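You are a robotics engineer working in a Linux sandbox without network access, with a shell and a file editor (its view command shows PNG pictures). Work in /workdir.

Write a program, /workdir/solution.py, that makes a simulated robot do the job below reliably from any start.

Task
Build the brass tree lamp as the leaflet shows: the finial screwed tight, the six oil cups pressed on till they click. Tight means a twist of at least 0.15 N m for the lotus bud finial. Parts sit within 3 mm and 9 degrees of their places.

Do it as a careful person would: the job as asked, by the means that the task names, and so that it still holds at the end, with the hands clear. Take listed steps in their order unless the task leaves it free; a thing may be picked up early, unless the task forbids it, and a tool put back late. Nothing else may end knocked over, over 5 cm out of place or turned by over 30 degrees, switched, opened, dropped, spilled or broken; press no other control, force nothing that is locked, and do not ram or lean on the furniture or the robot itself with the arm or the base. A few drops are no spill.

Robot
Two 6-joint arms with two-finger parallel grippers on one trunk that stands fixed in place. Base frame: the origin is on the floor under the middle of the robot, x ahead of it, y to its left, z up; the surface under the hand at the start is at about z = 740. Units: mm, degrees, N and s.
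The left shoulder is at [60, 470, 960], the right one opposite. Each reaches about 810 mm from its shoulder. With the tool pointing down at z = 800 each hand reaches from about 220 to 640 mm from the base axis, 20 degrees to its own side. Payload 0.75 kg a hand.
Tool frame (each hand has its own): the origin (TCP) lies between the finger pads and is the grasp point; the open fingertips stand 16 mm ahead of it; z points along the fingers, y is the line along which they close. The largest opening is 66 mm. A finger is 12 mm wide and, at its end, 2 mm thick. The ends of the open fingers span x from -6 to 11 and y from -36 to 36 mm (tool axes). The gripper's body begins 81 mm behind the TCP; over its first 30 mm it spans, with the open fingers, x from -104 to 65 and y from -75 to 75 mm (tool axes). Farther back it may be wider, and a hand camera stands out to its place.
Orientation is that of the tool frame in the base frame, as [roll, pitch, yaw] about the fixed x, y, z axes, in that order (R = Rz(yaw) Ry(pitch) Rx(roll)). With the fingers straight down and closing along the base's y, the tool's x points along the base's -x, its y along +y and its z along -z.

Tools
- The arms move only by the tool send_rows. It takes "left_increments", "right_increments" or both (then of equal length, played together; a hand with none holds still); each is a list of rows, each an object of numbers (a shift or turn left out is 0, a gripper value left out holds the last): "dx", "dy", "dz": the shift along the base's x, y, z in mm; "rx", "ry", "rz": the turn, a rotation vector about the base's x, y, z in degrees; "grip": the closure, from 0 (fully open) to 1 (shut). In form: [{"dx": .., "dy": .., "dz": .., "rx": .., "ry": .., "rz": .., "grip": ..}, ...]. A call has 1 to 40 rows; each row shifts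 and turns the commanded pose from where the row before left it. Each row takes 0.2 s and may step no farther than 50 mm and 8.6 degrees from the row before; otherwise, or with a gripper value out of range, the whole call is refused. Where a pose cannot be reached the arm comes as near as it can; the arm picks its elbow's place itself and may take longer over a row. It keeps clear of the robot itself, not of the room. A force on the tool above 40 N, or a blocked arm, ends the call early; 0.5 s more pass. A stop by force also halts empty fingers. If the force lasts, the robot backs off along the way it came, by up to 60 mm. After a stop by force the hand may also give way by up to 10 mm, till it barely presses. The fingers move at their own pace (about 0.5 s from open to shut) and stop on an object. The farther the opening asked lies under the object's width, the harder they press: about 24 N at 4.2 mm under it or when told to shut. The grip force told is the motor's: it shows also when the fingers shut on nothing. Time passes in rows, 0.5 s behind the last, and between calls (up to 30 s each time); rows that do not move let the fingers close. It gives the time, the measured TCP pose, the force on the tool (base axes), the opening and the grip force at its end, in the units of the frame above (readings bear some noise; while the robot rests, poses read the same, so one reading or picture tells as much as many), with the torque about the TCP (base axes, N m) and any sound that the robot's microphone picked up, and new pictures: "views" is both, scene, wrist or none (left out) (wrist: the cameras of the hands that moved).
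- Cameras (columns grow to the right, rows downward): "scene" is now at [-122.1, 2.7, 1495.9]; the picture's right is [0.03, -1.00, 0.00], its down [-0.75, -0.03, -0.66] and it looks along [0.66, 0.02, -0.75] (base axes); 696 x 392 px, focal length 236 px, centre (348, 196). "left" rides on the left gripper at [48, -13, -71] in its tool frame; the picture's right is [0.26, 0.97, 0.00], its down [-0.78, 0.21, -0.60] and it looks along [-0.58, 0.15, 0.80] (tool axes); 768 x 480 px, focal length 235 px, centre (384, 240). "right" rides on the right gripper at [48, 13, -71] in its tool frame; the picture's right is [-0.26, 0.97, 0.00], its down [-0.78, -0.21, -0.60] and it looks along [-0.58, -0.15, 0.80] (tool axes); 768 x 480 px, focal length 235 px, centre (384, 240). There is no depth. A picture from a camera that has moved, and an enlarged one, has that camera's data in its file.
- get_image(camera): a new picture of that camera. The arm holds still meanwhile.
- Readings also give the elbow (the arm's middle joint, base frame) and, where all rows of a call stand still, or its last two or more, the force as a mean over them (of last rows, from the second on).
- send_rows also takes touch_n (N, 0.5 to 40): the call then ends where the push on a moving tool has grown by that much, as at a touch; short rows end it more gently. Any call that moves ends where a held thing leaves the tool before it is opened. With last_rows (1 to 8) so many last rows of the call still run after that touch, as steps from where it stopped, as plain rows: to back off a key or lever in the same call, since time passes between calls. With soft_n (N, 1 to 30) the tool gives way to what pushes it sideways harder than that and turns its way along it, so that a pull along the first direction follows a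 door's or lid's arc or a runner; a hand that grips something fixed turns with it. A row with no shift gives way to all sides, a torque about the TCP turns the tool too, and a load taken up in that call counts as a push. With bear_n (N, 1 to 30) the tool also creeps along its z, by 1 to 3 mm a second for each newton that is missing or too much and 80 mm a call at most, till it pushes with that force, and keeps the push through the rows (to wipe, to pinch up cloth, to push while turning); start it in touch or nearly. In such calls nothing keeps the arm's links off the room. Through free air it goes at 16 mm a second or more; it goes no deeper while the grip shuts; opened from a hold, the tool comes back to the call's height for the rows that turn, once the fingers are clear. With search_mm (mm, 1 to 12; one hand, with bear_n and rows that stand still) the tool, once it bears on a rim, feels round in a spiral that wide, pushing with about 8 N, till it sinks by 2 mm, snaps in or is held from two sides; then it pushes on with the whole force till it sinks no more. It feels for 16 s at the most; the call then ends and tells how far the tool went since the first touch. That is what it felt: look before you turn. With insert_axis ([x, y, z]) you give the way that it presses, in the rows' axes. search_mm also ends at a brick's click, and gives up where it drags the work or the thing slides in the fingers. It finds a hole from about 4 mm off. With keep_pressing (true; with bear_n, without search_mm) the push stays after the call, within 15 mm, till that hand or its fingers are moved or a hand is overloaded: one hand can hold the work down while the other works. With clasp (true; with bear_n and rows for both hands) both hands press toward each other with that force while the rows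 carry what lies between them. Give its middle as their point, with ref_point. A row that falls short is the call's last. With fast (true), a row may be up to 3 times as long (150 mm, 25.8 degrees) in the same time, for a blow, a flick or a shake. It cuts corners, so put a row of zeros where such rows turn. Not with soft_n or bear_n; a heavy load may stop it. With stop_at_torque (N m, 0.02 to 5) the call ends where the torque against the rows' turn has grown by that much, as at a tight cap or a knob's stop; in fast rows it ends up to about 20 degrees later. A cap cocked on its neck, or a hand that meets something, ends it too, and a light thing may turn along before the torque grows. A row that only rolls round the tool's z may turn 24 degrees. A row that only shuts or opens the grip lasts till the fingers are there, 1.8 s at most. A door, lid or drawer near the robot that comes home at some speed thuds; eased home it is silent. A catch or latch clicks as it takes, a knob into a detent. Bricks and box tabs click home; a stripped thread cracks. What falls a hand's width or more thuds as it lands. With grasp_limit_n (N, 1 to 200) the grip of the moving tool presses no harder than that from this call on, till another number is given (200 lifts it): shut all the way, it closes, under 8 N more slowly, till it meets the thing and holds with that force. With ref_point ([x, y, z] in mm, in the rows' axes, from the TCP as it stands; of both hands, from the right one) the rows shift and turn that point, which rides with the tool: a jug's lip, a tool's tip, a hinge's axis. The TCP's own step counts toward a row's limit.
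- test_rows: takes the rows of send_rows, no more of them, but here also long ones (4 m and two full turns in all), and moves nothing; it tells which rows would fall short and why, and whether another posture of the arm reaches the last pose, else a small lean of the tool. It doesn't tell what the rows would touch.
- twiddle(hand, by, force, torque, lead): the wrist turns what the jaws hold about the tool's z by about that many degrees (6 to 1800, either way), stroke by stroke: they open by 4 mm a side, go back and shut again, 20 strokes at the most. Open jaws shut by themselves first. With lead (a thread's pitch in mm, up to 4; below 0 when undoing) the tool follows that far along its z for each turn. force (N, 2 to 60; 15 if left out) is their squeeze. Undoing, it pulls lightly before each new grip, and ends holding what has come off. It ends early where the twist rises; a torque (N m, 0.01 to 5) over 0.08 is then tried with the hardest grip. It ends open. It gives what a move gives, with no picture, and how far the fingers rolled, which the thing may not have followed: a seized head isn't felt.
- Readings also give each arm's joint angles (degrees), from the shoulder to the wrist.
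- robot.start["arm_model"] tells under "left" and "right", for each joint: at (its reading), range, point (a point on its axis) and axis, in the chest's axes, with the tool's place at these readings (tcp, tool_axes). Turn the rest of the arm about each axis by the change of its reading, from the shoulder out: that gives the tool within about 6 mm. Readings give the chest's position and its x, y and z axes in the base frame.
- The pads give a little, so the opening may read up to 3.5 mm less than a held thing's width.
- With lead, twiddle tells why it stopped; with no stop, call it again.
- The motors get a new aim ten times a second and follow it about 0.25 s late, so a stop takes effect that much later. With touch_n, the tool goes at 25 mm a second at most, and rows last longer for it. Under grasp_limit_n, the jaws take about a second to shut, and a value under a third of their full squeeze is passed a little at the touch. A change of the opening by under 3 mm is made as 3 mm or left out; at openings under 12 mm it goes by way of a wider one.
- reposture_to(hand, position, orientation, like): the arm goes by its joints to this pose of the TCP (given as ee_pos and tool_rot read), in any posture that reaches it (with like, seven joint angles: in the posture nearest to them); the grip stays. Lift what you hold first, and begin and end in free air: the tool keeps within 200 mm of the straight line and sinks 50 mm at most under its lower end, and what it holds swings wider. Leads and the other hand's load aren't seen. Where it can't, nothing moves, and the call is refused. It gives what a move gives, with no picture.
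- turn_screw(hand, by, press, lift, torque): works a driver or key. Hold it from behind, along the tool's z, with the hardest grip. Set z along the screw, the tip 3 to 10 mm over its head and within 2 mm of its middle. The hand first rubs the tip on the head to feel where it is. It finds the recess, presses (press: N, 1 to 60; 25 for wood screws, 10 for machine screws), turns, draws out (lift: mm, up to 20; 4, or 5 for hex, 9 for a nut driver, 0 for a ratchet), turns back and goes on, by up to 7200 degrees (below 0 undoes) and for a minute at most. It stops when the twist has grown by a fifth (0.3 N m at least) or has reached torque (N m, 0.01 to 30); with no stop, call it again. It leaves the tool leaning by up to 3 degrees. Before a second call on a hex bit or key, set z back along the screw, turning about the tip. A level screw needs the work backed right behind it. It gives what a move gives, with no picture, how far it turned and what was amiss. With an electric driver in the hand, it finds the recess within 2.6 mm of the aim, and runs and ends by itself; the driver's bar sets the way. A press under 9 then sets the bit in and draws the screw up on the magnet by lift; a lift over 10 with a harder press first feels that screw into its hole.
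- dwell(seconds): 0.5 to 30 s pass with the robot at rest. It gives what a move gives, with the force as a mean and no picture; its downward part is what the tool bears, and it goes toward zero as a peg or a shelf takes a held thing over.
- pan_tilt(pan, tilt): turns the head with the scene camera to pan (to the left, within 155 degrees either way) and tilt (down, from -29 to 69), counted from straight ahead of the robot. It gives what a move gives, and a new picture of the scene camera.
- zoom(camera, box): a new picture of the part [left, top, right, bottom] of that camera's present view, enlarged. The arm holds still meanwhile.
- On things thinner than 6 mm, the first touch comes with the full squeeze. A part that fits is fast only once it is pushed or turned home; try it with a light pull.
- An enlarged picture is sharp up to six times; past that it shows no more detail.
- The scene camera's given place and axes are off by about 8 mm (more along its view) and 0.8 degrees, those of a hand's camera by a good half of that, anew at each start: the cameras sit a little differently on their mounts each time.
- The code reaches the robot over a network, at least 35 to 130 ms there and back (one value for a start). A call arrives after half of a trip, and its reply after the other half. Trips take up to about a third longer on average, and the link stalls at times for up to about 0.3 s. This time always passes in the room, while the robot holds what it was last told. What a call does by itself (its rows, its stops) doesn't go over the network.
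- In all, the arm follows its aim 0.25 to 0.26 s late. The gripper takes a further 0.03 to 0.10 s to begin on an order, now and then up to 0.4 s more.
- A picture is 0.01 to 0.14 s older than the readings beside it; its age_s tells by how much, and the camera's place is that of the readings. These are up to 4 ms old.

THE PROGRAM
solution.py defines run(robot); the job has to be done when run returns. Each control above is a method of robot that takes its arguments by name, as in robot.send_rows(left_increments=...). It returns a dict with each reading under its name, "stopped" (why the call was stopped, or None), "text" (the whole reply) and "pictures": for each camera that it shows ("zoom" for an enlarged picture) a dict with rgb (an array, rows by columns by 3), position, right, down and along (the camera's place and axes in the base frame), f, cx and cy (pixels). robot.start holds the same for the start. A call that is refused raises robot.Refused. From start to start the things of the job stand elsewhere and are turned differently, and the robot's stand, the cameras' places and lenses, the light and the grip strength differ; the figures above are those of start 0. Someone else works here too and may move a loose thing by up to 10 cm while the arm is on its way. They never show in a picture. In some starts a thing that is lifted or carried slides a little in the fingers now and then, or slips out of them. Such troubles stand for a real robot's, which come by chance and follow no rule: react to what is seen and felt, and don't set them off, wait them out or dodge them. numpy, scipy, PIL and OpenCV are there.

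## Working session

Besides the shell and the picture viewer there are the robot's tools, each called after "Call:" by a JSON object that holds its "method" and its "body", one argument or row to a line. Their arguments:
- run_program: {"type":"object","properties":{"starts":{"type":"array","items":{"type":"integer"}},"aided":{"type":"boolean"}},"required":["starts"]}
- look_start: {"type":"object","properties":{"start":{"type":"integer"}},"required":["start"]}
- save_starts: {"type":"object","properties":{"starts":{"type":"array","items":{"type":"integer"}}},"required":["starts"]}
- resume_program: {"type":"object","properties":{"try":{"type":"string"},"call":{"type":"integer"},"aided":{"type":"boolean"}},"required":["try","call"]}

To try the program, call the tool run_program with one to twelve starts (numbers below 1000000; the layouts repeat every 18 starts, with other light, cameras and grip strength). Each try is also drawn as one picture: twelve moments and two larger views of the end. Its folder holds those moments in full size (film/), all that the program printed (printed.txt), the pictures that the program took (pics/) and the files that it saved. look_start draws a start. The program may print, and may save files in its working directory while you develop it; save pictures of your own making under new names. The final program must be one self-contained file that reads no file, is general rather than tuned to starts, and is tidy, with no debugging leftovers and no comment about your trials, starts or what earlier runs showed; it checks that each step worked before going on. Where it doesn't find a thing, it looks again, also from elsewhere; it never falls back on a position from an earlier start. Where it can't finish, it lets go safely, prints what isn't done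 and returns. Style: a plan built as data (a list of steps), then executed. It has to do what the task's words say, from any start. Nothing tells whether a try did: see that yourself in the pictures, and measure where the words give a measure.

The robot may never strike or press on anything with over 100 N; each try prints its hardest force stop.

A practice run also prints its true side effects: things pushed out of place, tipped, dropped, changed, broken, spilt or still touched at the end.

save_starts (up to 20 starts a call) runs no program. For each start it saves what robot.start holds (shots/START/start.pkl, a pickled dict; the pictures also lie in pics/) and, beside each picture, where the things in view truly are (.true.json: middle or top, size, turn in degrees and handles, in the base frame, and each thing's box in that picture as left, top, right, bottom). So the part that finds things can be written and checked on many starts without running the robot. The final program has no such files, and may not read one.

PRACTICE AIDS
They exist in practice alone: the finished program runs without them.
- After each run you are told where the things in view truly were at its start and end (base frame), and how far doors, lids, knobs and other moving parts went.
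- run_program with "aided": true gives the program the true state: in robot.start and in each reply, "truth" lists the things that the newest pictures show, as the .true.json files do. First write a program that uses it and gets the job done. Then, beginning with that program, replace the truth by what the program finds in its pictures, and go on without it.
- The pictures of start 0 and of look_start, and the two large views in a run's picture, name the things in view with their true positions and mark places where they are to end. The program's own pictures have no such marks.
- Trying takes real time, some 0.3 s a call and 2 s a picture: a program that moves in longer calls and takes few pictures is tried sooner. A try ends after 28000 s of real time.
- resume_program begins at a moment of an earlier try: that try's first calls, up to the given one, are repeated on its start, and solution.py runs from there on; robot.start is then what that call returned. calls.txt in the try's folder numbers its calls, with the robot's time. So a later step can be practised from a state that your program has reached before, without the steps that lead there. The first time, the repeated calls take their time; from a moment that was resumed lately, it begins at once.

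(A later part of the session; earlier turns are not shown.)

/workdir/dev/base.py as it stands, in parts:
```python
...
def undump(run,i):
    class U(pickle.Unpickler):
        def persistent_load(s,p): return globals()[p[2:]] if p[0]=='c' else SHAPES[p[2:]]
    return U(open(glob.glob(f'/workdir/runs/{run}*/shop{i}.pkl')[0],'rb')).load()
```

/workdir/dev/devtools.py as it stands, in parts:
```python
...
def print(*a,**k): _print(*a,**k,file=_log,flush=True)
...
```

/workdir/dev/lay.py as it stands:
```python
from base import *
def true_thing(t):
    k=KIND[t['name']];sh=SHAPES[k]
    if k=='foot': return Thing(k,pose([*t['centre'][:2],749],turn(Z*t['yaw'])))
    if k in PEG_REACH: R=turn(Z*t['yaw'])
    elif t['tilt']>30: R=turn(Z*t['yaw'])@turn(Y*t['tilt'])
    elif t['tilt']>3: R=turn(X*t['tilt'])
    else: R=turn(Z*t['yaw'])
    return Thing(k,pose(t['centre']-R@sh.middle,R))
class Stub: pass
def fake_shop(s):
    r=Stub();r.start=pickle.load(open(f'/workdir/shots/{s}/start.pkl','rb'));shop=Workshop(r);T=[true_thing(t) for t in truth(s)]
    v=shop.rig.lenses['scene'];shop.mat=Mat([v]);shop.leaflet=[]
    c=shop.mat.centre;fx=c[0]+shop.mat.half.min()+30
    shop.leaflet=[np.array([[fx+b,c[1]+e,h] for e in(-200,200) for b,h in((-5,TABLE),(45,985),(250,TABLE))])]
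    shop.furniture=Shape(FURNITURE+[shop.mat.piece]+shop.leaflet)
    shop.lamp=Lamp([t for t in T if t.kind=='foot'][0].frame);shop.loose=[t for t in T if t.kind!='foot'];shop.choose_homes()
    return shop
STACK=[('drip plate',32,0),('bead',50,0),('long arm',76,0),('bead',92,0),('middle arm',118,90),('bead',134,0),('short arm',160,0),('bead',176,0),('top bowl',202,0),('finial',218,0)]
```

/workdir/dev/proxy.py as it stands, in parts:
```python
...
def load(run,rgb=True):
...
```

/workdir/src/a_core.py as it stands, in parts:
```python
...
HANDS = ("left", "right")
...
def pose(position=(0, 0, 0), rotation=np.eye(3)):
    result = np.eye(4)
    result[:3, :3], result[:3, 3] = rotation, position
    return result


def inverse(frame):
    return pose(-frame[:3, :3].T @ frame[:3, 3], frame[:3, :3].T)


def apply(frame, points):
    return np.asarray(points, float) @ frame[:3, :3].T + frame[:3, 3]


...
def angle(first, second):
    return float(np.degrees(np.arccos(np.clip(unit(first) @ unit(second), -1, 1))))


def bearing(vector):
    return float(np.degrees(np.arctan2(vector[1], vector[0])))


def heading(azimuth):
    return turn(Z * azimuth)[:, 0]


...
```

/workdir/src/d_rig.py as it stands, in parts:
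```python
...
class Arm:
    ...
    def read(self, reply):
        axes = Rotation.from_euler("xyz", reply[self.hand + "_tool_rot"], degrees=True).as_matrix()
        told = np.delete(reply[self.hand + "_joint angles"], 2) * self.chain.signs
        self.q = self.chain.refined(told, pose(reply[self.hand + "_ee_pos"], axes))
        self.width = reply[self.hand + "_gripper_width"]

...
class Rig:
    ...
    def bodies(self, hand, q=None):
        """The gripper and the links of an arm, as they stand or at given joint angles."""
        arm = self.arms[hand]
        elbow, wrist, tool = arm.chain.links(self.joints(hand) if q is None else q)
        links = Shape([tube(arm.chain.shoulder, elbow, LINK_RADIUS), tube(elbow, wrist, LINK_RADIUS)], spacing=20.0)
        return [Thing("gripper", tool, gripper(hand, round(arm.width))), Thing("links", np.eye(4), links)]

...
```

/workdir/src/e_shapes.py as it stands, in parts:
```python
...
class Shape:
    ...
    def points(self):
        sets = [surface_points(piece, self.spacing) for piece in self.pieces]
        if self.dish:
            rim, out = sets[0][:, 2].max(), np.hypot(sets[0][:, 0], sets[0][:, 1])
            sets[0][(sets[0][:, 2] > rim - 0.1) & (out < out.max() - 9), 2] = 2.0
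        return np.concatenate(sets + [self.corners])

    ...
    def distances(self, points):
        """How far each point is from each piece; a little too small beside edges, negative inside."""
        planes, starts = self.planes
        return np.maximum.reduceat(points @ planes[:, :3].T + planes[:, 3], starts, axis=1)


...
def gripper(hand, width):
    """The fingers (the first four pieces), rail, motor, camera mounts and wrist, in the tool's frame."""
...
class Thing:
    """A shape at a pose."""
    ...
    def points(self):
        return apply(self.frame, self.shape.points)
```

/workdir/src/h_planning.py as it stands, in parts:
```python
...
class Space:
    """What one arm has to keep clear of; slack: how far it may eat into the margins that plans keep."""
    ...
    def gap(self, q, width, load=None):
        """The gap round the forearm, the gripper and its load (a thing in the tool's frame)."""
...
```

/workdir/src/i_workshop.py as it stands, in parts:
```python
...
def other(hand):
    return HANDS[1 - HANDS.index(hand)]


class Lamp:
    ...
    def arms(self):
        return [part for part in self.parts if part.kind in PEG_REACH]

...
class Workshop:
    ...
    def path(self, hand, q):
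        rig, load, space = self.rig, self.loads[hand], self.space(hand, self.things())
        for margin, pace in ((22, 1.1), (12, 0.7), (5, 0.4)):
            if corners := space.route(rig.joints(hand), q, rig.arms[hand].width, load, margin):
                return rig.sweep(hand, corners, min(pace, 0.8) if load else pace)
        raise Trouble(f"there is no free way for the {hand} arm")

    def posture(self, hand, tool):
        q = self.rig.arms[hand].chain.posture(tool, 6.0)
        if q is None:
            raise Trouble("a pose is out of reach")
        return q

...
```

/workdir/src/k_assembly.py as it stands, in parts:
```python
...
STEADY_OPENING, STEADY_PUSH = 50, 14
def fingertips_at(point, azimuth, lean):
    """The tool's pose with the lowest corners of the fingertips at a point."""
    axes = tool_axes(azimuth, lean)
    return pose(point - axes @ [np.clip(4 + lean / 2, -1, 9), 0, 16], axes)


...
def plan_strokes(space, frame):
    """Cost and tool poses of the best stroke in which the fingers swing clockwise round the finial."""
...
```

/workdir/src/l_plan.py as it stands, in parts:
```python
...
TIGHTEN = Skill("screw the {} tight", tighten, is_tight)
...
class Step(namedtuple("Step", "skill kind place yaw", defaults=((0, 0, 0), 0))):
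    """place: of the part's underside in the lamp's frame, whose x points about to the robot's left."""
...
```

```bash
cd /workdir; for s in 23 25 26 27 28 29 34 35 20; do echo "== $s"; grep -h "^Trouble\|^While\|^GAVE\|^END\|  turn \|twisted\|tighten\|  room\|  drag\|wiggle\|relay" runs/036_start$s/log.txt | sed 's/np.float64//g' | cut -c1-200; done
```

```text
== 23
  turn 0
   wiggle drip plate 1.0 7.170639841827324
   wiggle drip plate 1.0 7.710731288080638
   wiggle drip plate 1.7 7.239580175317315
  relay long arm [511. 145. 761.] left 7.4 [370. 130. 762.] 0 80
   wiggle bead 1.0 6.089152877180027
Trouble (put the middle arm on the rod at (0, 0, 118)): the middle arm is not where it was
   wiggle bead 1.0 14.431650585278135
  relay short arm [605. 294. 761.] left 7.5 [370. 130. 762.] 0 80
  tighten [((12.22068855113811), 'left', 14, inf), ((12.730402538688942), 'right', 11, inf)] 6.0
  relay cup [ 417. -393.  755.] right 10.7 [370.  85. 764.] 70 30
  relay cup [370.  85. 764.] left 4.3 [400. 205. 764.] 70 0
  relay cup [400. 205. 764.] left 4.1 [400. 205. 764.] 70 0
  relay cup [400. 206. 764.] left 4.1 [400. 205. 764.] 70 0
Trouble (set a cup on its peg at (55.5, 0, 176)): no cup can be brought to its place
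  relay cup [400. 206. 764.] left 4.1 [400. 205. 764.] 70 0
  relay cup [401. 204. 764.] left 4.1 [400. 205. 764.] 70 0
  relay cup [399. 205. 764.] left 4.1 [400. 205. 764.] 70 0
  relay cup [400. 205. 764.] left 4.1 [400. 205. 764.] 70 0
Trouble (set a cup on its peg at (55.5, 0, 176)): no cup can be brought to its place
  relay cup [400. 206. 764.] left 4.1 [400. 205. 764.] 70 0
  relay cup [401. 204. 764.] left 4.1 [400. 205. 764.] 70 0
  relay cup [400. 204. 764.] left 4.1 [400. 205. 764.] 70 0
  relay cup [399. 206. 764.] left 4.1 [400. 205. 764.] 70 0
Trouble (set a cup on its peg at (55.5, 0, 176)): no cup can be brought to its place
  relay cup [400. 205. 764.] left 4.1 [400. 205. 764.] 70 0
  relay cup [400. 205. 764.] left 4.1 [400. 205. 764.] 70 0
  relay cup [400. 205. 764.] left 4.1 [400. 205. 764.] 70 0
  relay cup [403. 204. 764.] left 4.1 [400. 205. 764.] 70 0
Trouble (set a cup on its peg at (55.5, 0, 176)): no cup can be brought to its place
  relay cup [401. 205. 764.] left 4.1 [400. 205. 764.] 70 0
  relay cup [401. 203. 764.] left 4.1 [400. 205. 764.] 70 0
  relay cup [400. 205. 764.] left 4.1 [400. 205. 764.] 70 0
  relay cup [400. 205. 764.] left 4.1 [400. 205. 764.] 70 0
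Trouble (set a cup on its peg at (55.5, 0, 176)): no cup can be brought to its place
  relay cup [400. 205. 764.] left 4.1 [400. 205. 764.] 70 0
  relay cup [402. 205. 764.] left 4.1 [400. 205. 764.] 70 0
  relay cup [400. 204. 764.] left 4.1 [400. 205. 764.] 70 0
  relay cup [401. 204. 764.] left 4.1 [400. 205. 764.] 70 0
Trouble (set a cup on its peg at (55.5, 0, 176)): no cup can be brought to its place
GAVE UP
== 25
  turn 0
   wiggle drip plate 1.0 7.894935626164624
   wiggle drip plate 1.7 7.692332826995312
Trouble (put the drip plate on the rod at (0, 0, 32)): the drip plate sticks on the rod
   wiggle drip plate 1.0 6.365631340743562
   wiggle drip plate 1.0 9.398649873972204
   wiggle drip plate 1.7 8.55740992017843
Trouble (put the drip plate on the rod at (0, 0, 32)): the drip plate sticks on the rod
   wiggle drip plate 1.0 6.766331298245518
  tighten [((11.678981474006573), 'left', 14, inf), ((12.6838398896956), 'right', 11, inf)] 6.0
  relay cup [ 356. -223.  763.] right 2.9 [325. -80. 763.] 0 0
END call 1163 cpu 189
== 26
  turn -12
   twisted -12.0 [-0.38  3.23  0.69] [ 0.19 -0.05  0.47] 10.0
   twisted -7.000000000000005 [-0.31  1.01 -1.25] [-0.11 -0.28  0.83] 9.3
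   wiggle drip plate 1.0 6.384334435006053
Trouble (put the long arm on the rod at (0, 0, 76)): the long arm is not where it was
  relay long arm [396.  45. 761.] left 12.2 [310.  40. 762.] 0 120
  tighten [((11.703956041140192), 'left', 14, inf), ((11.735753660766749), 'right', 14, inf)] 6.0
  relay cup [ 485. -316.  762.] right 3.2 [325. -65. 763.] 0 0
Trouble (set a cup on its peg at (-103.5, 0, 92)): the cup does not go on its peg
END call 1187 cpu 172
== 27
  turn 0
   wiggle bead 1.0 6.671959496678369
   wiggle long arm 1.0 7.826482415178475
  relay middle arm [407. 303. 756.] left 9.0 [325.  25. 762.] 0 40
   wiggle bead 1.0 9.92759748413846
Trouble (put the bead on the rod at (0, 0, 176)): the bead is not where it was
  relay finial [ 618. -423.  753.] right 7.7 [325.  10. 761.] 120 -120
  tighten [((13.687342435351336), 'left', 11, inf), ((11.65436101201169), 'right', 14, inf)] 6.0
END call 1096 cpu 182
== 28
  turn 0
  room top bowl [ 643. -408.  757.] None
  relay long arm [364. 379. 757.] left 7.3 [400.  55. 762.] 0 20
  relay short arm [561. 237. 762.] left 8.2 [385.  70. 762.] 0 20
Trouble (put the top bowl on the rod at (0, 0, 202)): no top bowl can be brought to its place
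Trouble (put the top bowl on the rod at (0, 0, 202)): no top bowl can be brought to its place
Trouble (put the top bowl on the rod at (0, 0, 202)): no top bowl can be brought to its place
Trouble (put the top bowl on the rod at (0, 0, 202)): no top bowl can be brought to its place
Trouble (put the top bowl on the rod at (0, 0, 202)): no top bowl can be brought to its place
Trouble (put the top bowl on the rod at (0, 0, 202)): no top bowl can be brought to its place
GAVE UP
== 29
  turn -12
   twisted -12.0 [ 0.49  0.26 -0.26] [-0.27 -0.14  0.96] 9.0
   wiggle long arm 1.0 8.002639506692617
Trouble (put the short arm on the rod at (0, 0, 160)): the short arm is not where it was
   wiggle short arm 1.0 8.710051735466436
  tighten [((11.691858829781848), 'left', 14, inf), ((11.770775658810287), 'right', 14, inf)] 6.0
Trouble (set a cup on its peg at (0, -79.5, 134)): what was taken for a cup looks different from close by
  relay cup [ 407. -327.  763.] right 3.7 [355. -80. 763.] 0 0
END call 1109 cpu 171
== 34
  turn 0
  tighten [((11.656698050781968), 'left', 14, inf), ((11.71950550620049), 'right', 14, inf)] 6.0
  relay cup [ 358. -170.  763.] right 4.1 [ 355. -125.  763.] 0 0
  relay cup [ 410. -327.  763.] right 5.4 [ 355. -125.  763.] 0 0
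END call 1064 cpu 225
== 35
  turn -22
   twisted -22.0 [ 2.29  1.36 -0.04] [ 0.18 -0.02  0.61] 9.2
  drag right [-51.96 -30.     0.  ]
  room short arm [600. -82. 762.] None
  relay long arm [457.  82. 761.] left 7.8 [385.  55. 762.] 0 20
Trouble (put the short arm on the rod at (0, 0, 160)): no hand can get at the short arm
    drag(shop, things[0])
Trouble (put the short arm on the rod at (0, 0, 160)): no hand can get at the short arm
    drag(shop, things[0])
Trouble (put the short arm on the rod at (0, 0, 160)): no hand can get at the short arm
    drag(shop, things[0])
Trouble (put the short arm on the rod at (0, 0, 160)): no hand can get at the short arm
    drag(shop, things[0])
Trouble (put the short arm on the rod at (0, 0, 160)): no hand can get at the short arm
    drag(shop, things[0])
Trouble (put the short arm on the rod at (0, 0, 160)): no hand can get at the short arm
    drag(shop, things[0])
GAVE UP
== 20
  turn -12
   twisted -12.0 [0.31 1.42 0.24] [ 0.25 -0.49  0.6 ] 9.4
  tighten [((11.688965817510551), 'left', 14, inf), ((11.764792413617748), 'right', 14, inf)] 6.0
  relay cup [ 633. -370.  754.] right 4.6 [325. -80. 764.] 70 120
END call 1065 cpu 158
```

View /workdir/runs/036_start29/film.png

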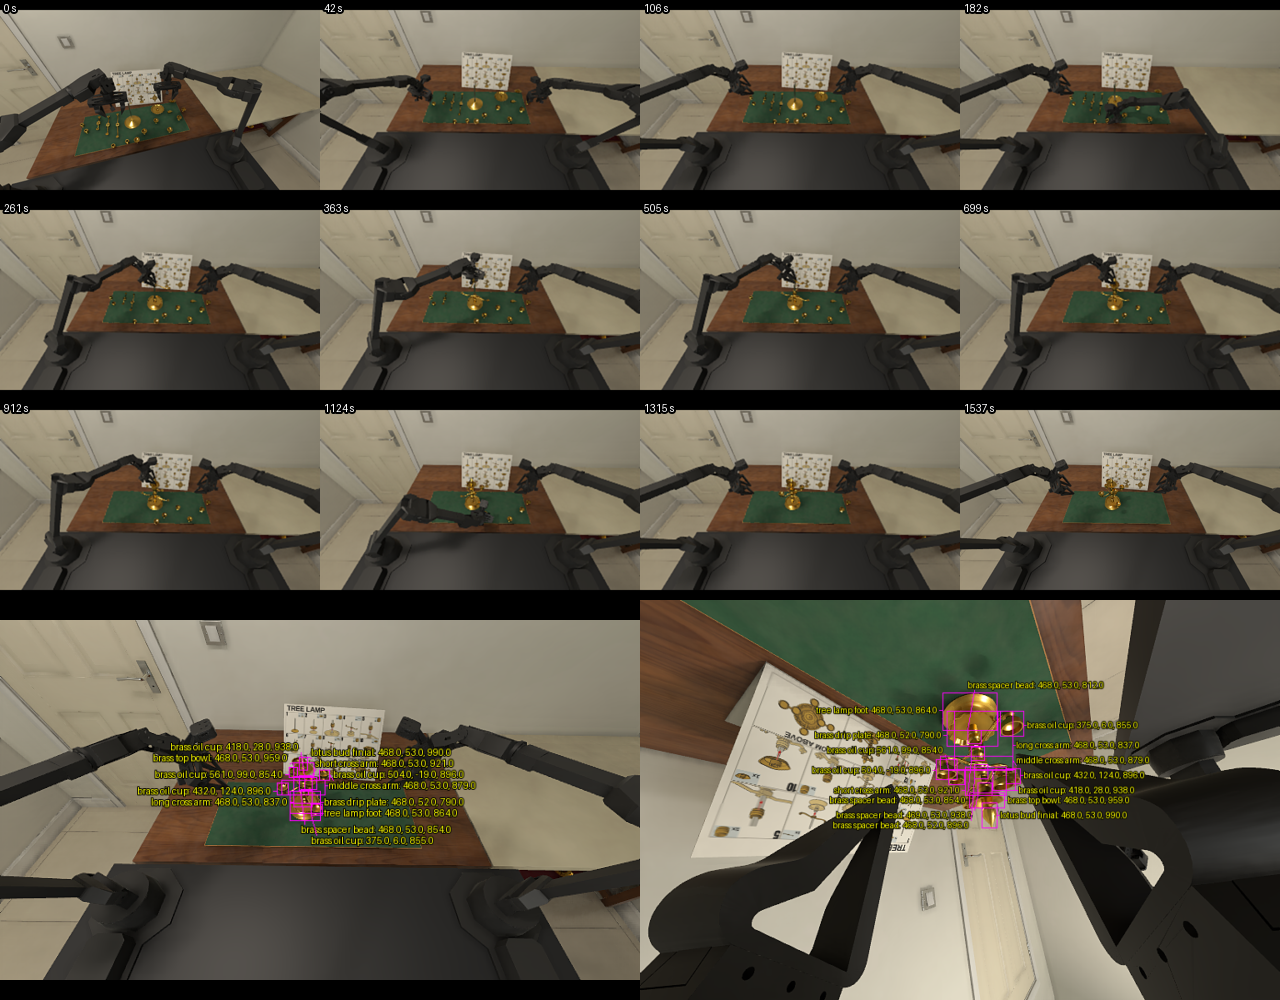

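```bash
cd /workdir && cat dev/base.py | head -60; ./tr 036_start29 13 14 200 | grep -v slide | cut -c1-190; ./tr 036_start34 13 14 200 | grep -v slide | cut -c1-190
```

```text
import sys,glob,pickle,json,time
sys.path.insert(0,'/workdir/dev')
for _f in sorted(glob.glob('/workdir/src/*.py')): exec(compile(open(_f).read(),_f,'exec'))
from proxy import load
np.set_printoptions(precision=2,suppress=True,linewidth=200)
import os
if os.path.exists("/workdir/m.png") and "keep" not in sys.argv: os.remove("/workdir/m.png")
def save(fn,im): cv2.imwrite('/workdir/'+fn,np.ascontiguousarray(np.clip(im[...,::-1] if im.ndim==3 else im,0,255).astype('u1')))
def rd(r,h): return pose(r[h+'_ee_pos'],Rotation.from_euler('xyz',r[h+'_tool_rot'],degrees=True).as_matrix())
def truth(start):
    T={}
    for c in ['scene','left','right']:
        for t in json.load(open(f'/workdir/shots/{start%18}/pics/000_{c}.true.json'))['things']: T[(t['name'],tuple(t['centre']))]=t
    return list(T.values())
def views_of(L):
    ch={h:Chain(h,L[0]['r']) for h in HANDS};V=[];last=None;gains={c:white_balance([p['rgb']]) for c,p in L[0]['r']['pictures'].items()}
    for e in L:
        if 'r' not in e: continue
        if 'left_ee_pos' in e['r']: last=e['r']
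        for c,p in e['r']['pictures'].items():
            cam=e['kw']['camera'] if c=='zoom' else c
            q=None if cam=='scene' else ch[cam].nearest(rd(last,cam),np.delete(last[cam+'_joint angles'],2)*ch[cam].signs)
            v=View(cam,p,gains[cam],q);v.zoom=c=='zoom';v.n=e['n'];v.file=p['file'];v.reading=last;V.append(v)
    return ch,V
def grid(ims,cols):
    h=max(i.shape[0] for i in ims);w=max(i.shape[1] for i in ims);o=np.zeros((h*((len(ims)+cols-1)//cols),w*cols,3),'u1')
    for k,i in enumerate(ims):
        i=np.dstack([i]*3) if i.ndim==2 else i
        o[k//cols*h:k//cols*h+i.shape[0],k%cols*w:k%cols*w+i.shape[1]]=np.clip(i,0,255)
    return o
def snaps(run,pat='*'):
    out={}
    for f in sorted(glob.glob(f'/workdir/runs/{run}/v_{pat}.pkl')):
        v=View.__new__(View);v.__dict__=pickle.load(open(f,'rb'));v.rgb=v.rgb.astype('f4');out[f.split('/v_')[1][:-4]]=v
    return out
from scipy.optimize import least_squares
KIND={'tree lamp foot':'foot','brass drip plate':'drip plate','brass spacer bead':'bead','long cross arm':'long arm','middle cross arm':'middle arm','short cross arm':'short arm','brass top bowl':'top bowl','lotus bud finial':'finial','brass oil cup':'cup'}
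def draw(v,things,size=None,crop=None,colour=(255,0,255)):
    im=np.clip((v.rgb/255)**.8*255,0,255).astype('u1');k=2;im=cv2.resize(im,None,fx=k,fy=k)
    for t in things:
        m=fill(np.zeros(im.shape[:2],'u1'),(p*k for _,p in hulls(t,v)));cv2.drawContours(im,cv2.findContours(m,cv2.RETR_LIST,cv2.CHAIN_APPROX_NONE)[0],-1,colour if t.kind not in('gripper','links') else (0,255,255),1)
    if crop is not None:
        c=v.project(crop[0])*k;r=crop[1]*v.focal/v.depth(crop[0])*k;M=np.array([[1,0,-c[0]+r],[0,1,-c[1]+r]])*size/(2*r)
        return cv2.warpAffine(im,M,(size,size),flags=cv2.INTER_AREA)
    return im if size is None else cv2.resize(im,size,interpolation=cv2.INTER_AREA)
class Replay:
    """a Rig fed from a log"""
    def __init__(s,run):
        s.L=load(run);s.start=s.L[0]['r'];s.rig=Rig(s);f=f'/workdir/runs/{run}/cal.pkl'
        s.rig.calibration.joints,s.rig.calibration.mounts=pickle.load(open(f if os.path.exists(f) else f'/workdir/runs/007_{run[4:]}/cal.pkl','rb'));s.V=[]
        for e in s.L[1:]:
            if 'r' not in e: continue
            if 'left_ee_pos' in e['r']: [a.read(e['r']) for a in s.rig.arms.values()]
            for c,p in e['r']['pictures'].items():
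                v=s.rig.view(e['kw']['camera'] if c=='zoom' else c,p);v.n=e['n'];v.zoom=c=='zoom';v.tools={h:s.rig.tool(h) for h in HANDS};s.V.append(v)
def loadsnaps(run,n0,n1=None):
    d=glob.glob(f'/workdir/runs/{run}*')[0];out=[];st=load(run,rgb=False)[0]['r'];ch={h:Chain(h,st) for h in HANDS}
    for f in sorted(glob.glob(d+'/v_*.pkl'),key=lambda f:int(f.split('/v_')[1].split('_')[0])):
        n=int(f.split('/v_')[1].split('_')[0])
        if n0<=n<=(n1 or n0):
STEP 13 screw the finial tight at (0, 0, 218) call 557 cpu 82
 tighten [((11.691858829781848), 'left', 14, inf), ((11.770775658810287), 'right', 14, inf)] 6.0
 note ((6.0), 10, 9.8, ([-2.2, -2.4, 2.6]), None, None)
 note ((5.7), 10, 9.3, ([-1.9, -1.5, 5.1]), None, None)
 note ((5.5), 10, 8.4, ([-1.9, -1.3, 6.2]), None, None)
 note ((5.2), 10, 7.9, ([-1.9, -1.3, 4.2]), None, None)
 note ((5.0), 10, 8.1, ([-1.9, -1.1, 3. ]), None, None)
 note ((4.7), 10, 8.9, ([-1.9, -1.7, 4.8]), None, None)
 note ((4.5), 10, 7.6, ([-2. , -1.5, 3.6]), None, None)
 note ((4.2), 10, 8.6, ([-1.8, -1.4, 2. ]), None, None)
 note ((4.0), 10, 7.9, ([-2.2, -3.3, 8.2]), None, None)
 note ((3.7), 10, 9.5, ([-1.9, -1.6, 3.7]), None, None)
 note ((3.5), 10, 9.3, ([-1.8, -1.6, 4.3]), None, None)
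 note ((3.2), 10, 8.9, ([-1.6, -2. , 2.2]), None, None)
 note ((3.0), 10, 8.9, ([-1.4, -1.4, 2.9]), None, None)
 note ((2.7), 10, 9.5, ([-1.6, -1.6, 3.1]), None, None)
 note ((2.5), 10, 8.0, ([-1.4, -1.3, 0. ]), None, None)
 note ((2.2), 10, 8.5, ([-1.7, -2.5, 1.9]), None, None)
 note ((2.0), 10, 8.6, ([-1.5, -2. , 2.5]), None, None)
 note ((1.7), 10, 8.3, ([-1.5, -2.2, -0.1]), None, None)
 note ((1.5), 10, 7.8, ([-1.6, -1.7, 0.9]), None, None)
 note ((1.2), 10, 8.6, ([-1.4, -1.6, 1.9]), None, None)
 note ((1.0), 10, 8.1, ([-1.3, -2. , -0.3]), None, None)
 note ((0.7), 10, 8.4, ([-1.4, -1.4, -0.6]), None, None)
 note ((0.5), 10, 8.9, ([-1.1, -1.2, -0.6]), None, None)
 note ((0.2), 10, 8.9, ([-1.3, -1.3, 0.1]), None, None)
 note (0, 200, 32.6, ([-1.9, -1.3, 0.1]), None, 'stopped in row 7 (left hand): the torque grew by the amount ')
 note (0, 200, 32.5, ([-7.4, -8.3, -0.7]), None, None)
 note (0, 200, 23.3, ([-3. , -7.1, 9.4]), None, None)
 lamp [471.59 50.39 749.1 ] 38.5 3 0 [211.] [334.] [ 1.6 18.7 0.1 0. 0. -0. 0.9 -0. 0.6 0.3 -2.3 0.5]
 lamp [471.44 52.05 748.95] 38.5 3 0 [222.] [307.] [-0.1 1.7 -0.2 -0. 0. 0. 0.1 0.4 0.1 -0.6 -1.1 0.1]
 arms [26.6, 116.6, 26.3] [197. 176. 198.] [262. 242. 280.] [ -0.4 -0.1 -0.1 -0. -0. -11.2 0. 0.3 -0.2 -0.1 -0. -12.3 -0.2 -0.1 -0. 0.1 -0.2 -12. -0.2 0.7 0. -1.2 -0.8 0.6]
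 placed finial 0.77 [310.] [-0.1 0.5 -1.1 -0.3 -0.1 0. ]
STEP 13 screw the finial tight at (0, 0, 218) call 492 cpu 89
 tighten [((11.656698050781968), 'left', 14, inf), ((11.71950550620049), 'right', 14, inf)] 6.0
 note ((6.0), 10, 7.9, ([-0.1, -0.6, 4.2]), None, None)
 note ((5.7), 10, 8.0, ([-0.2, -0.2, 2.5]), None, None)
 note ((5.5), 10, 8.3, ([-0.1, -0.6, 3.7]), None, None)
 note ((5.2), 10, 8.0, ([-0.1, -1. , 5.2]), None, None)
 note ((5.0), 10, 8.4, ([ 0. , -0.4, 3.4]), None, None)
 note ((4.7), 10, 8.0, ([-0.3, -0.5, 2.6]), None, None)
 note ((4.5), 10, 8.2, ([-0.3, -1.1, 7.3]), None, None)
 note ((4.2), 10, 8.4, ([-0.1, -0.1, 2. ]), None, None)
 note ((4.0), 10, 8.1, ([-0.2, -0.5, 3.4]), None, None)
 note ((3.7), 10, 8.1, ([-0. , -0.6, 2. ]), None, None)
 note ((3.5), 10, 8.2, ([ 0. , -0.1, 2.5]), None, None)
 note ((3.2), 10, 7.9, ([-0.1, -0.9, 1.2]), None, None)
 note ((3.0), 10, 8.3, ([-0.1, -0.6, 0.7]), None, None)
 note ((2.7), 10, 8.2, ([-0.1, -0.6, 4.7]), None, None)
 note ((2.5), 10, 7.3, ([ 0.1, -0.4, 2. ]), None, None)
 note ((2.2), 10, 7.6, ([-0.1, -0.9, 0.9]), None, None)
 note ((2.0), 10, 7.6, ([ 0.3, -0. , -1.1]), None, None)
 note ((1.7), 10, 8.0, ([ 0. , -0.9, -0.9]), None, None)
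 note ((1.5), 10, 8.6, ([ 0. , -0.8, -0.5]), None, None)
 note ((1.2), 10, 8.3, ([ 0.1, -0.4, 0.1]), None, None)
 note ((1.0), 10, 8.3, ([-0.2, -1. , 3.4]), None, None)
 note ((0.7), 10, 7.7, ([-0. , -1. , -1.5]), None, None)
 note ((0.5), 10, 7.7, ([ 0.4, 0.4, -1.5]), None, None)
 note ((0.2), 10, 9.2, ([ 0.3, 0.8, -0.1]), None, None)
 note (0, 200, 26.6, ([-1.1, -1.1, -1.1]), None, 'stopped in row 9 (left hand): the torque grew by the amount ')
 note (0, 200, 28.1, ([-0.2, -1.5, 1.2]), None, None)
 note (0, 200, 28.1, ([ 0.1, -0.6, -0.8]), None, None)
 lamp [407.15 34.3 747.82] 80.5 3 0 [205.] [286.] [ 0.1 -0.4 0. -0. -0. 0. 0.1 0.5 0.5 -0.5 -0.8 -0.2]
 lamp [407.2 34.25 747.88] 80.5 3 0 [211.] [285.] [ 0. -0.1 0.1 -0. -0. -0. 0.1 0.5 0.4 -0.4 -0.8 -0.2]
 arms [79.6, 169.9, 79.0] [152. 202. 182.] [198. 249. 225.] [ 0. 0.2 -0.1 -0.1 0. -0.5 -0.7 -0.1 0.3 0. 0.1 -0.8 -0.2 0.4 0.2 -0.1 0. -0.8 0.2 0.3 0.5 -0.6 -0.6 -0.5]
 placed finial 0.72 [309.] [-0. 0.6 -0.7 -0.4 -0.1 0.2]
```

```bash
cd /workdir && cat > dev/t50.py <<'E'
import sys;sys.path.insert(0,'dev')
from proxy import load
import re,numpy as np
np.set_printoptions(precision=2,suppress=True,linewidth=200)
for s in sys.argv[2:]:
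    run=f'{sys.argv[1]}_start{s}';log=open(f'runs/{run}/log.txt').read()
    a=int(re.search(r'STEP 13 .* call (\d+)',log)[1]);b=int(re.search(r'STEP 14 .* call (\d+)',log)[1])
    L=load(run,rgb=False);out=[];prev=None
    for e in L:
        if a<=e.get('n',0)<=b and 'r' in e and 'kw' in e:
            kw=e['kw'];h='left' if 'left_increments' in kw else 'right'
            if prev and prev.get('grasp_limit_n') and prev.get(h+'_increments',[{}])[0].get('grip')==1 and len(kw.get(h+'_increments',[]))>5:
                r=e['r'];out.append((r[h+'_ft_torque'][2],'S' if r['stopped'] else '',round(r[h+'_gripper_force']),r[h+'_ft_torque'],r[h+'_force']))
            prev=kw
    print(s,' '.join(f'{o[0]:.2f}{o[1]}' for o in out));[print('    ',o) for o in out[-5:]]
E
python3 dev/t50.py 036 23 25 26 27 29 34 20
```

```text
23 0.10 0.06 0.10 0.09 0.11 0.09 0.12 0.07 0.08 0.11 0.12 0.08 0.10 0.09 0.11 0.11 0.14 0.12 0.11 0.09 0.07 0.08 0.14 0.13 -0.17S 0.26 0.25
     (0.14, '', 8, [-0.08, -0.04, 0.14], [-6.1, 3.0, 0.3])
     (0.13, '', 10, [-0.01, -0.02, 0.13], [-5.8, 2.4, -0.1])
     (-0.17, 'S', 33, [-0.06, -0.23, -0.17], [0.6, 0.9, 0.7])
     (0.26, '', 34, [-0.04, -0.01, 0.26], [-9.4, 4.2, 0.1])
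     (0.25, '', 33, [-0.03, 0.21, 0.25], [-8.3, -0.5, 0.6])
25 0.06 0.08 0.08 0.09 0.03 0.07 0.08 0.09 0.08 0.10 0.06 0.10 0.08 0.04 0.08 0.08 0.05 0.06 0.08 0.09 0.06 0.09 0.09 0.13 -0.17S 0.20 0.16
     (0.09, '', 8, [0.01, -0.07, 0.09], [-4.2, 1.9, 0.5])
     (0.13, '', 9, [-0.05, 0.0, 0.13], [-4.9, 2.0, -0.1])
     (-0.17, 'S', 29, [-0.08, -0.06, -0.17], [1.9, -2.0, 0.6])
     (0.2, '', 29, [-0.07, -0.02, 0.2], [-1.9, -4.7, 0.7])
     (0.16, '', 29, [-0.1, -0.02, 0.16], [-9.5, 3.1, 0.7])
26 0.12 0.10 0.08 0.16 0.09 0.07 0.07 0.06 0.07 0.08 0.09 0.12 0.10 0.11 0.09 0.08 0.08 0.12 0.12 0.11 0.10 0.10 0.18 0.17 -0.16S 0.39 0.31
     (0.18, '', 9, [-0.04, -0.02, 0.18], [-5.2, 2.3, 1.5])
     (0.17, '', 10, [-0.01, -0.01, 0.17], [-3.4, 2.8, -0.4])
     (-0.16, 'S', 23, [-0.2, -0.03, -0.16], [2.1, -0.7, -3.4])
     (0.39, '', 23, [-0.09, -0.02, 0.39], [-4.5, 3.9, 1.8])
     (0.31, '', 22, [-0.11, -0.04, 0.31], [-2.8, 1.1, 0.3])
27 0.06 0.08 0.07 0.07 0.06 0.04 0.07 0.04 0.07 0.07 0.04 0.09 0.07 0.10 0.04 0.07 0.08 0.03 0.04 0.06 0.03 0.05 0.14 0.12 -0.17S 0.33 0.43
     (0.14, '', 8, [0.1, -0.02, 0.14], [-1.0, -2.2, 0.1])
     (0.12, '', 10, [0.02, -0.01, 0.12], [-2.8, -2.9, 1.0])
     (-0.17, 'S', 32, [-0.16, 0.04, -0.17], [-3.2, -1.7, 5.9])
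     (0.33, '', 32, [0.04, 0.0, 0.33], [-2.4, -3.3, 0.4])
     (0.43, '', 32, [0.05, 0.01, 0.43], [0.2, 0.0, 1.1])
29 0.03 0.05 0.06 0.06 0.09 0.08 0.05 0.06 0.08 0.10 0.06 0.08 0.11 0.03 0.09 0.08 0.05 0.06 0.08 0.07 0.05 0.09 0.15 0.15 -0.08S 0.19 -0.04
     (0.15, '', 9, [-0.09, -0.02, 0.15], [-5.7, 3.3, -0.7])
     (0.15, '', 9, [0.03, -0.05, 0.15], [-4.2, 3.8, -0.3])
     (-0.08, 'S', 33, [-0.09, -0.04, -0.08], [-0.2, 0.7, -0.6])
     (0.19, '', 32, [-0.11, -0.11, 0.19], [-6.1, -0.8, 0.0])
     (-0.04, '', 23, [0.19, -0.08, -0.04], [-1.9, -4.9, 3.6])
34 0.07 0.11 0.07 0.09 0.05 0.05 0.07 0.07 0.08 0.08 0.07 0.03 0.08 0.08 0.09 0.08 0.08 0.07 0.08 0.07 0.07 0.09 0.12 0.13 -0.14S 0.30 0.35
     (0.12, '', 8, [-0.01, -0.08, 0.12], [-3.3, 1.8, -0.2])
     (0.13, '', 9, [0.01, -0.05, 0.13], [-3.8, 2.9, 0.6])
     (-0.14, 'S', 27, [0.06, 0.14, -0.14], [-2.0, 2.7, 5.1])
     (0.3, '', 28, [-0.02, 0.04, 0.3], [-3.6, 1.3, 1.8])
     (0.35, '', 28, [-0.08, -0.04, 0.35], [-3.2, 1.3, -0.3])
20 0.04 0.09 0.09 0.06 0.05 0.06 0.09 0.09 0.08 0.07 0.10 0.05 0.08 0.09 0.08 0.07 0.09 0.10 0.08 0.12 0.11 0.09 0.10 0.13 -0.08S 0.27 0.16
     (0.1, '', 8, [-0.02, 0.0, 0.1], [-3.8, 0.4, -0.8])
     (0.13, '', 10, [-0.02, -0.05, 0.13], [-5.7, 2.6, 1.2])
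     (-0.08, 'S', 28, [-0.02, 0.0, -0.08], [2.1, -1.0, -0.3])
     (0.27, '', 28, [-0.12, -0.01, 0.27], [-5.0, 0.0, 1.2])
     (0.16, '', 28, [-0.04, -0.02, 0.16], [-5.4, -2.7, 0.7])
```

```bash
cd /workdir && cat > dev/t51.py <<'E'
exec(open('dev/base.py').read())
shop=undump('/workdir/runs/036_start29/shop13.pkl')
step=Step(TIGHTEN,'finial',(0,0,218))
spaces=shop.spaces([t for t in shop.things() if t.kind!='finial'])
for hand in HANDS:
    cost,tools=plan_strokes(spaces[hand],shop.lamp.frame@pose(step.place))
    busy=[shop.posture(hand,t) for t in (tools[0],tools[len(tools)//2],tools[-1])]
    print(hand,cost,[round(bearing(t[:3,2])) for t in (tools[0],tools[-1])],angle(-tools[0][:3,2],Z))
    for b in (busy,[]):
      o=other(hand)
      things=[t for t in shop.things() if t.kind!='foot']
      for nm,th in (('all',things),('lamp',[t for t in things if t not in shop.loose])):
        space=Space(shop.rig.arms[o].chain,o,th+[body for q in b for body in shop.rig.bodies(hand,q)],shop.furniture)
        res=[]
        for az in range(0,360,10):
          for lean in (-45,25,35,42,50,60):
            tool=fingertips_at(shop.lamp.frame[:3,3]-48*heading(az)+Z*10,az,lean)
            q=space.chain.posture(tool,0)
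            if q is not None: res.append((round(space.gap(q,STEADY_OPENING),1),az,lean))
        print(len(b),nm,sorted(res)[::-1][:8])
E
export OMP_NUM_THREADS=1; grep -n "def undump" -A8 dev/base.py; python3 dev/t51.py 2>&1 | sed 's/np.float64//g'
```

```text
66:def undump(run,i):
67-    class U(pickle.Unpickler):
68-        def persistent_load(s,p): return globals()[p[2:]] if p[0]=='c' else SHAPES[p[2:]]
69-    return U(open(glob.glob(f'/workdir/runs/{run}*/shop{i}.pkl')[0],'rb')).load()
Traceback (most recent call last):
  File "/workdir/dev/t51.py", line 2, in <module>
    shop=undump('/workdir/runs/036_start29/shop13.pkl')
TypeError: undump() missing 1 required positional argument: 'i'
```

```bash
cd /workdir && sed -i "s#undump('/workdir/runs/036_start29/shop13.pkl')#undump('036_start29',13)#" dev/t51.py; export OMP_NUM_THREADS=1; python3 dev/t51.py 2>&1 | sed 's/np.float64//g'; grep -h "steady\|tighten" runs/02[5-9]*/log.txt runs/03[0-3]*/log.txt | head
```

```text
left 1.691858829781848 [3, -94] 39.99999999999999
3 all [((5.5), 100, 60), ((3.7), 0, 50), ((3.3), 70, 60), ((3.1), 90, 60), ((2.9), 20, 50), ((2.4), 80, 60), ((1.8), 20, 60), ((1.8), 20, 42)]
3 lamp [((7.5), 10, 60), ((7.5), 0, 60), ((7.4), 30, 60), ((7.4), 20, 60), ((5.5), 100, 60), ((5.2), 40, 60), ((4.8), 80, 60), ((4.7), 60, 60)]
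0 all [((5.5), 100, 60), ((3.7), 0, 50), ((3.3), 70, 60), ((3.1), 90, 60), ((2.9), 20, 50), ((2.4), 80, 60), ((1.8), 20, 60), ((1.8), 20, 42)]
0 lamp [((7.5), 10, 60), ((7.5), 0, 60), ((7.4), 30, 60), ((7.4), 20, 60), ((5.5), 100, 60), ((5.2), 40, 60), ((4.8), 80, 60), ((4.7), 60, 60)]
right 1.7707756588102865 [101, 3] 49.999999999999986
3 all [((7.6), 340, 60), ((7.6), 330, 60), ((7.4), 300, 60), ((7.4), 290, 60), ((5.4), 280, 60), ((4.8), 260, 60), ((4.5), 340, 50), ((4.5), 300, 50)]
3 lamp [((7.6), 340, 60), ((7.6), 330, 60), ((7.5), 350, 60), ((7.5), 10, 60), ((7.5), 0, 60), ((7.4), 300, 60), ((7.4), 290, 60), ((5.4), 280, 60)]
0 all [((7.6), 340, 60), ((7.6), 330, 60), ((7.4), 300, 60), ((7.4), 290, 60), ((5.4), 280, 60), ((4.8), 260, 60), ((4.5), 340, 50), ((4.5), 300, 50)]
0 lamp [((7.6), 340, 60), ((7.6), 330, 60), ((7.5), 350, 60), ((7.5), 10, 60), ((7.5), 0, 60), ((7.4), 300, 60), ((7.4), 290, 60), ((5.4), 280, 60)]
STEP 10 tighten finial call 576 cpu 5
  tighten [(np.float64(3.051336440201627), 'left', 14, np.float64(2.4780624070267456)), (np.float64(12.698179969076767), 'right', 14, inf)] 6.000000000000028
  steady right [ 57.54  53.11  72.24 -55.07  37.03  87.9 ] [-5.18  0.12 -2.85] [-1.3, 1.5, 10.2]
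```

```bash
cd /workdir && cat > dev/t52.py <<'E'
exec(open('dev/base.py').read())
shop=undump('036_start34',13)
c=shop.lamp.frame[:3,3]
for r,w,h in ((48,50,10),(51,40,9),(53,30,9),(55,0,8.3)):
  for lean in (-45,25,35,42,48,54,60,66):
    tool=fingertips_at(c-r*heading(20)+Z*h,20,lean);g=Thing('gripper',tool,gripper('right',w))
    print(r,w,lean,{t.kind:round(g.shape.distances(apply(inverse(tool),t.points())).min(),1) for t in shop.lamp.things() if t.kind in('drip plate','long arm','middle arm','foot')},round(shop.furniture.distances(g.points()).min()+5,1))
E
python3 dev/t52.py | sed 's/np.float64//g'; cat dev/t7.py | head -70; grep -l "steady" runs/0[23]*/log.txt
```

```text
48 50 -45 {'foot': (1.4), 'drip plate': (-7.6), 'long arm': (-15.9), 'middle arm': (-8.0)} 13.8
48 50 25 {'foot': (1.4), 'drip plate': (-3.7), 'long arm': (6.1), 'middle arm': (-7.3)} 13.8
48 50 35 {'foot': (1.7), 'drip plate': (-0.8), 'long arm': (13.3), 'middle arm': (-0.2)} 13.8
48 50 42 {'foot': (1.8), 'drip plate': (1.4), 'long arm': (18.9), 'middle arm': (8.2)} 13.8
48 50 48 {'foot': (1.9), 'drip plate': (3.7), 'long arm': (22.4), 'middle arm': (11.7)} 13.8
48 50 54 {'foot': (2.0), 'drip plate': (5.7), 'long arm': (26.1), 'middle arm': (16.0)} 13.8
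48 50 60 {'foot': (2.0), 'drip plate': (7.5), 'long arm': (30.6), 'middle arm': (22.8)} 2.1
48 50 66 {'foot': (2.0), 'drip plate': (8.5), 'long arm': (36.8), 'middle arm': (31.1)} -14.1
51 40 -45 {'foot': (0.8), 'drip plate': (-6.8), 'long arm': (-15.9), 'middle arm': (-8.8)} 12.8
51 40 25 {'foot': (0.9), 'drip plate': (-4.6), 'long arm': (8.9), 'middle arm': (-7.3)} 12.8
51 40 35 {'foot': (1.2), 'drip plate': (-0.5), 'long arm': (16.6), 'middle arm': (1.1)} 12.8
51 40 42 {'foot': (1.3), 'drip plate': (2.7), 'long arm': (22.6), 'middle arm': (10.6)} 12.8
51 40 48 {'foot': (1.3), 'drip plate': (4.6), 'long arm': (27.3), 'middle arm': (12.0)} 12.8
51 40 54 {'foot': (1.3), 'drip plate': (6.8), 'long arm': (30.8), 'middle arm': (16.9)} 12.8
51 40 60 {'foot': (1.4), 'drip plate': (8.8), 'long arm': (35.4), 'middle arm': (24.0)} 1.1
51 40 66 {'foot': (1.4), 'drip plate': (10.0), 'long arm': (40.4), 'middle arm': (32.7)} -16.9
53 30 -45 {'foot': (0.7), 'drip plate': (-7.3), 'long arm': (-16.0), 'middle arm': (-8.8)} 12.8
53 30 25 {'foot': (0.7), 'drip plate': (-5.1), 'long arm': (9.7), 'middle arm': (-6.1)} 12.8
53 30 35 {'foot': (0.8), 'drip plate': (-0.8), 'long arm': (18.5), 'middle arm': (2.7)} 12.8
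53 30 42 {'foot': (0.8), 'drip plate': (2.1), 'long arm': (26.1), 'middle arm': (10.6)} 12.8
53 30 48 {'foot': (0.7), 'drip plate': (4.7), 'long arm': (30.5), 'middle arm': (12.6)} 12.8
53 30 54 {'foot': (0.7), 'drip plate': (7.3), 'long arm': (35.0), 'middle arm': (18.1)} 11.4
53 30 60 {'foot': (0.7), 'drip plate': (9.5), 'long arm': (38.9), 'middle arm': (25.3)} 1.1
53 30 66 {'foot': (0.7), 'drip plate': (10.6), 'long arm': (43.6), 'middle arm': (34.2)} -17.4
55 0 -45 {'foot': (-2.8), 'drip plate': (-7.6), 'long arm': (-15.9), 'middle arm': (-8.8)} 12.1
55 0 25 {'foot': (1.5), 'drip plate': (-6.5), 'long arm': (9.9), 'middle arm': (-5.2)} 12.1
55 0 35 {'foot': (1.9), 'drip plate': (-1.8), 'long arm': (20.6), 'middle arm': (2.7)} 12.1
55 0 42 {'foot': (1.8), 'drip plate': (2.0), 'long arm': (30.5), 'middle arm': (10.6)} 12.1
55 0 48 {'foot': (1.7), 'drip plate': (5.4), 'long arm': (38.7), 'middle arm': (12.8)} 12.1
55 0 54 {'foot': (1.6), 'drip plate': (8.6), 'long arm': (41.8), 'middle arm': (18.7)} 9.5
55 0 60 {'foot': (1.4), 'drip plate': (11.0), 'long arm': (46.4), 'middle arm': (26.1)} 0.4
55 0 66 {'foot': (1.2), 'drip plate': (12.4), 'long arm': (50.2), 'middle arm': (35.2)} -18.1
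from lay import *
import base
for s in sys.argv[1:]:
  t0=time.time();shop=undump(s,0) if '_' in s else fake_shop(int(s));f0=shop.lamp.frame;f0=shop.lamp.frame=pose(f0[:3,3],turn(Z*(45+(bearing(f0[:3,0])-45)%90)));out=[]
  by=min((0,12,-12,22,-22),key=lambda by:trouble_with_cups(shop,spun(f0,by))+abs(by)/12);shop.lamp.frame=spun(f0,by);out.append(f'turn{by} {time.time()-t0:.0f}s')
  for thing,lamp in list(in_the_way(shop)):
    p=way_out(shop,thing,lamp);out.append(f'ROOM[{thing.kind},{p and round(p.cost,1)}]')
    if p: shop.loose.remove(thing);shop.loose.append(p.via)
  for st in PLAN:
    if st.skill not in(THREAD,SET_ON_PEG): continue
    k,h=st.kind,st.place[2]
    if k=='cup' and not any(t.kind=='cup' for t in shop.loose): continue
    seat=Seat(k,shop.lamp.frame@st.part().frame,*((9,0) if k=='cup' else (ROD_TOP-h,max(ROD_SHOULDER-25-h,0))));o=k.split()[0][:2]+':'
    try:
      for i in range(4):
        f=choose(shop,seat)
        if not f: raise Trouble
        shop.loose.remove(f.thing);o+=f"{f.take.hand[0]}{angle(-f.take.tool[:3,2],f.thing.frame[:3,2]):.0f}"+('^' if f.take.above else '')+('(%.0f)'%f.cost if f.cost>7 else '')
        if f.via is None: break
        shop.loose.append(f.via);o+='>'
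    except Trouble as e: o+='FAIL'
    out.append(o);shop.lamp.parts.append(st.part())
  print(s,len(shop.loose),'%.0fs'%(time.time()-t0),' '.join(out),flush=True)
runs/029_start5/log.txt
```

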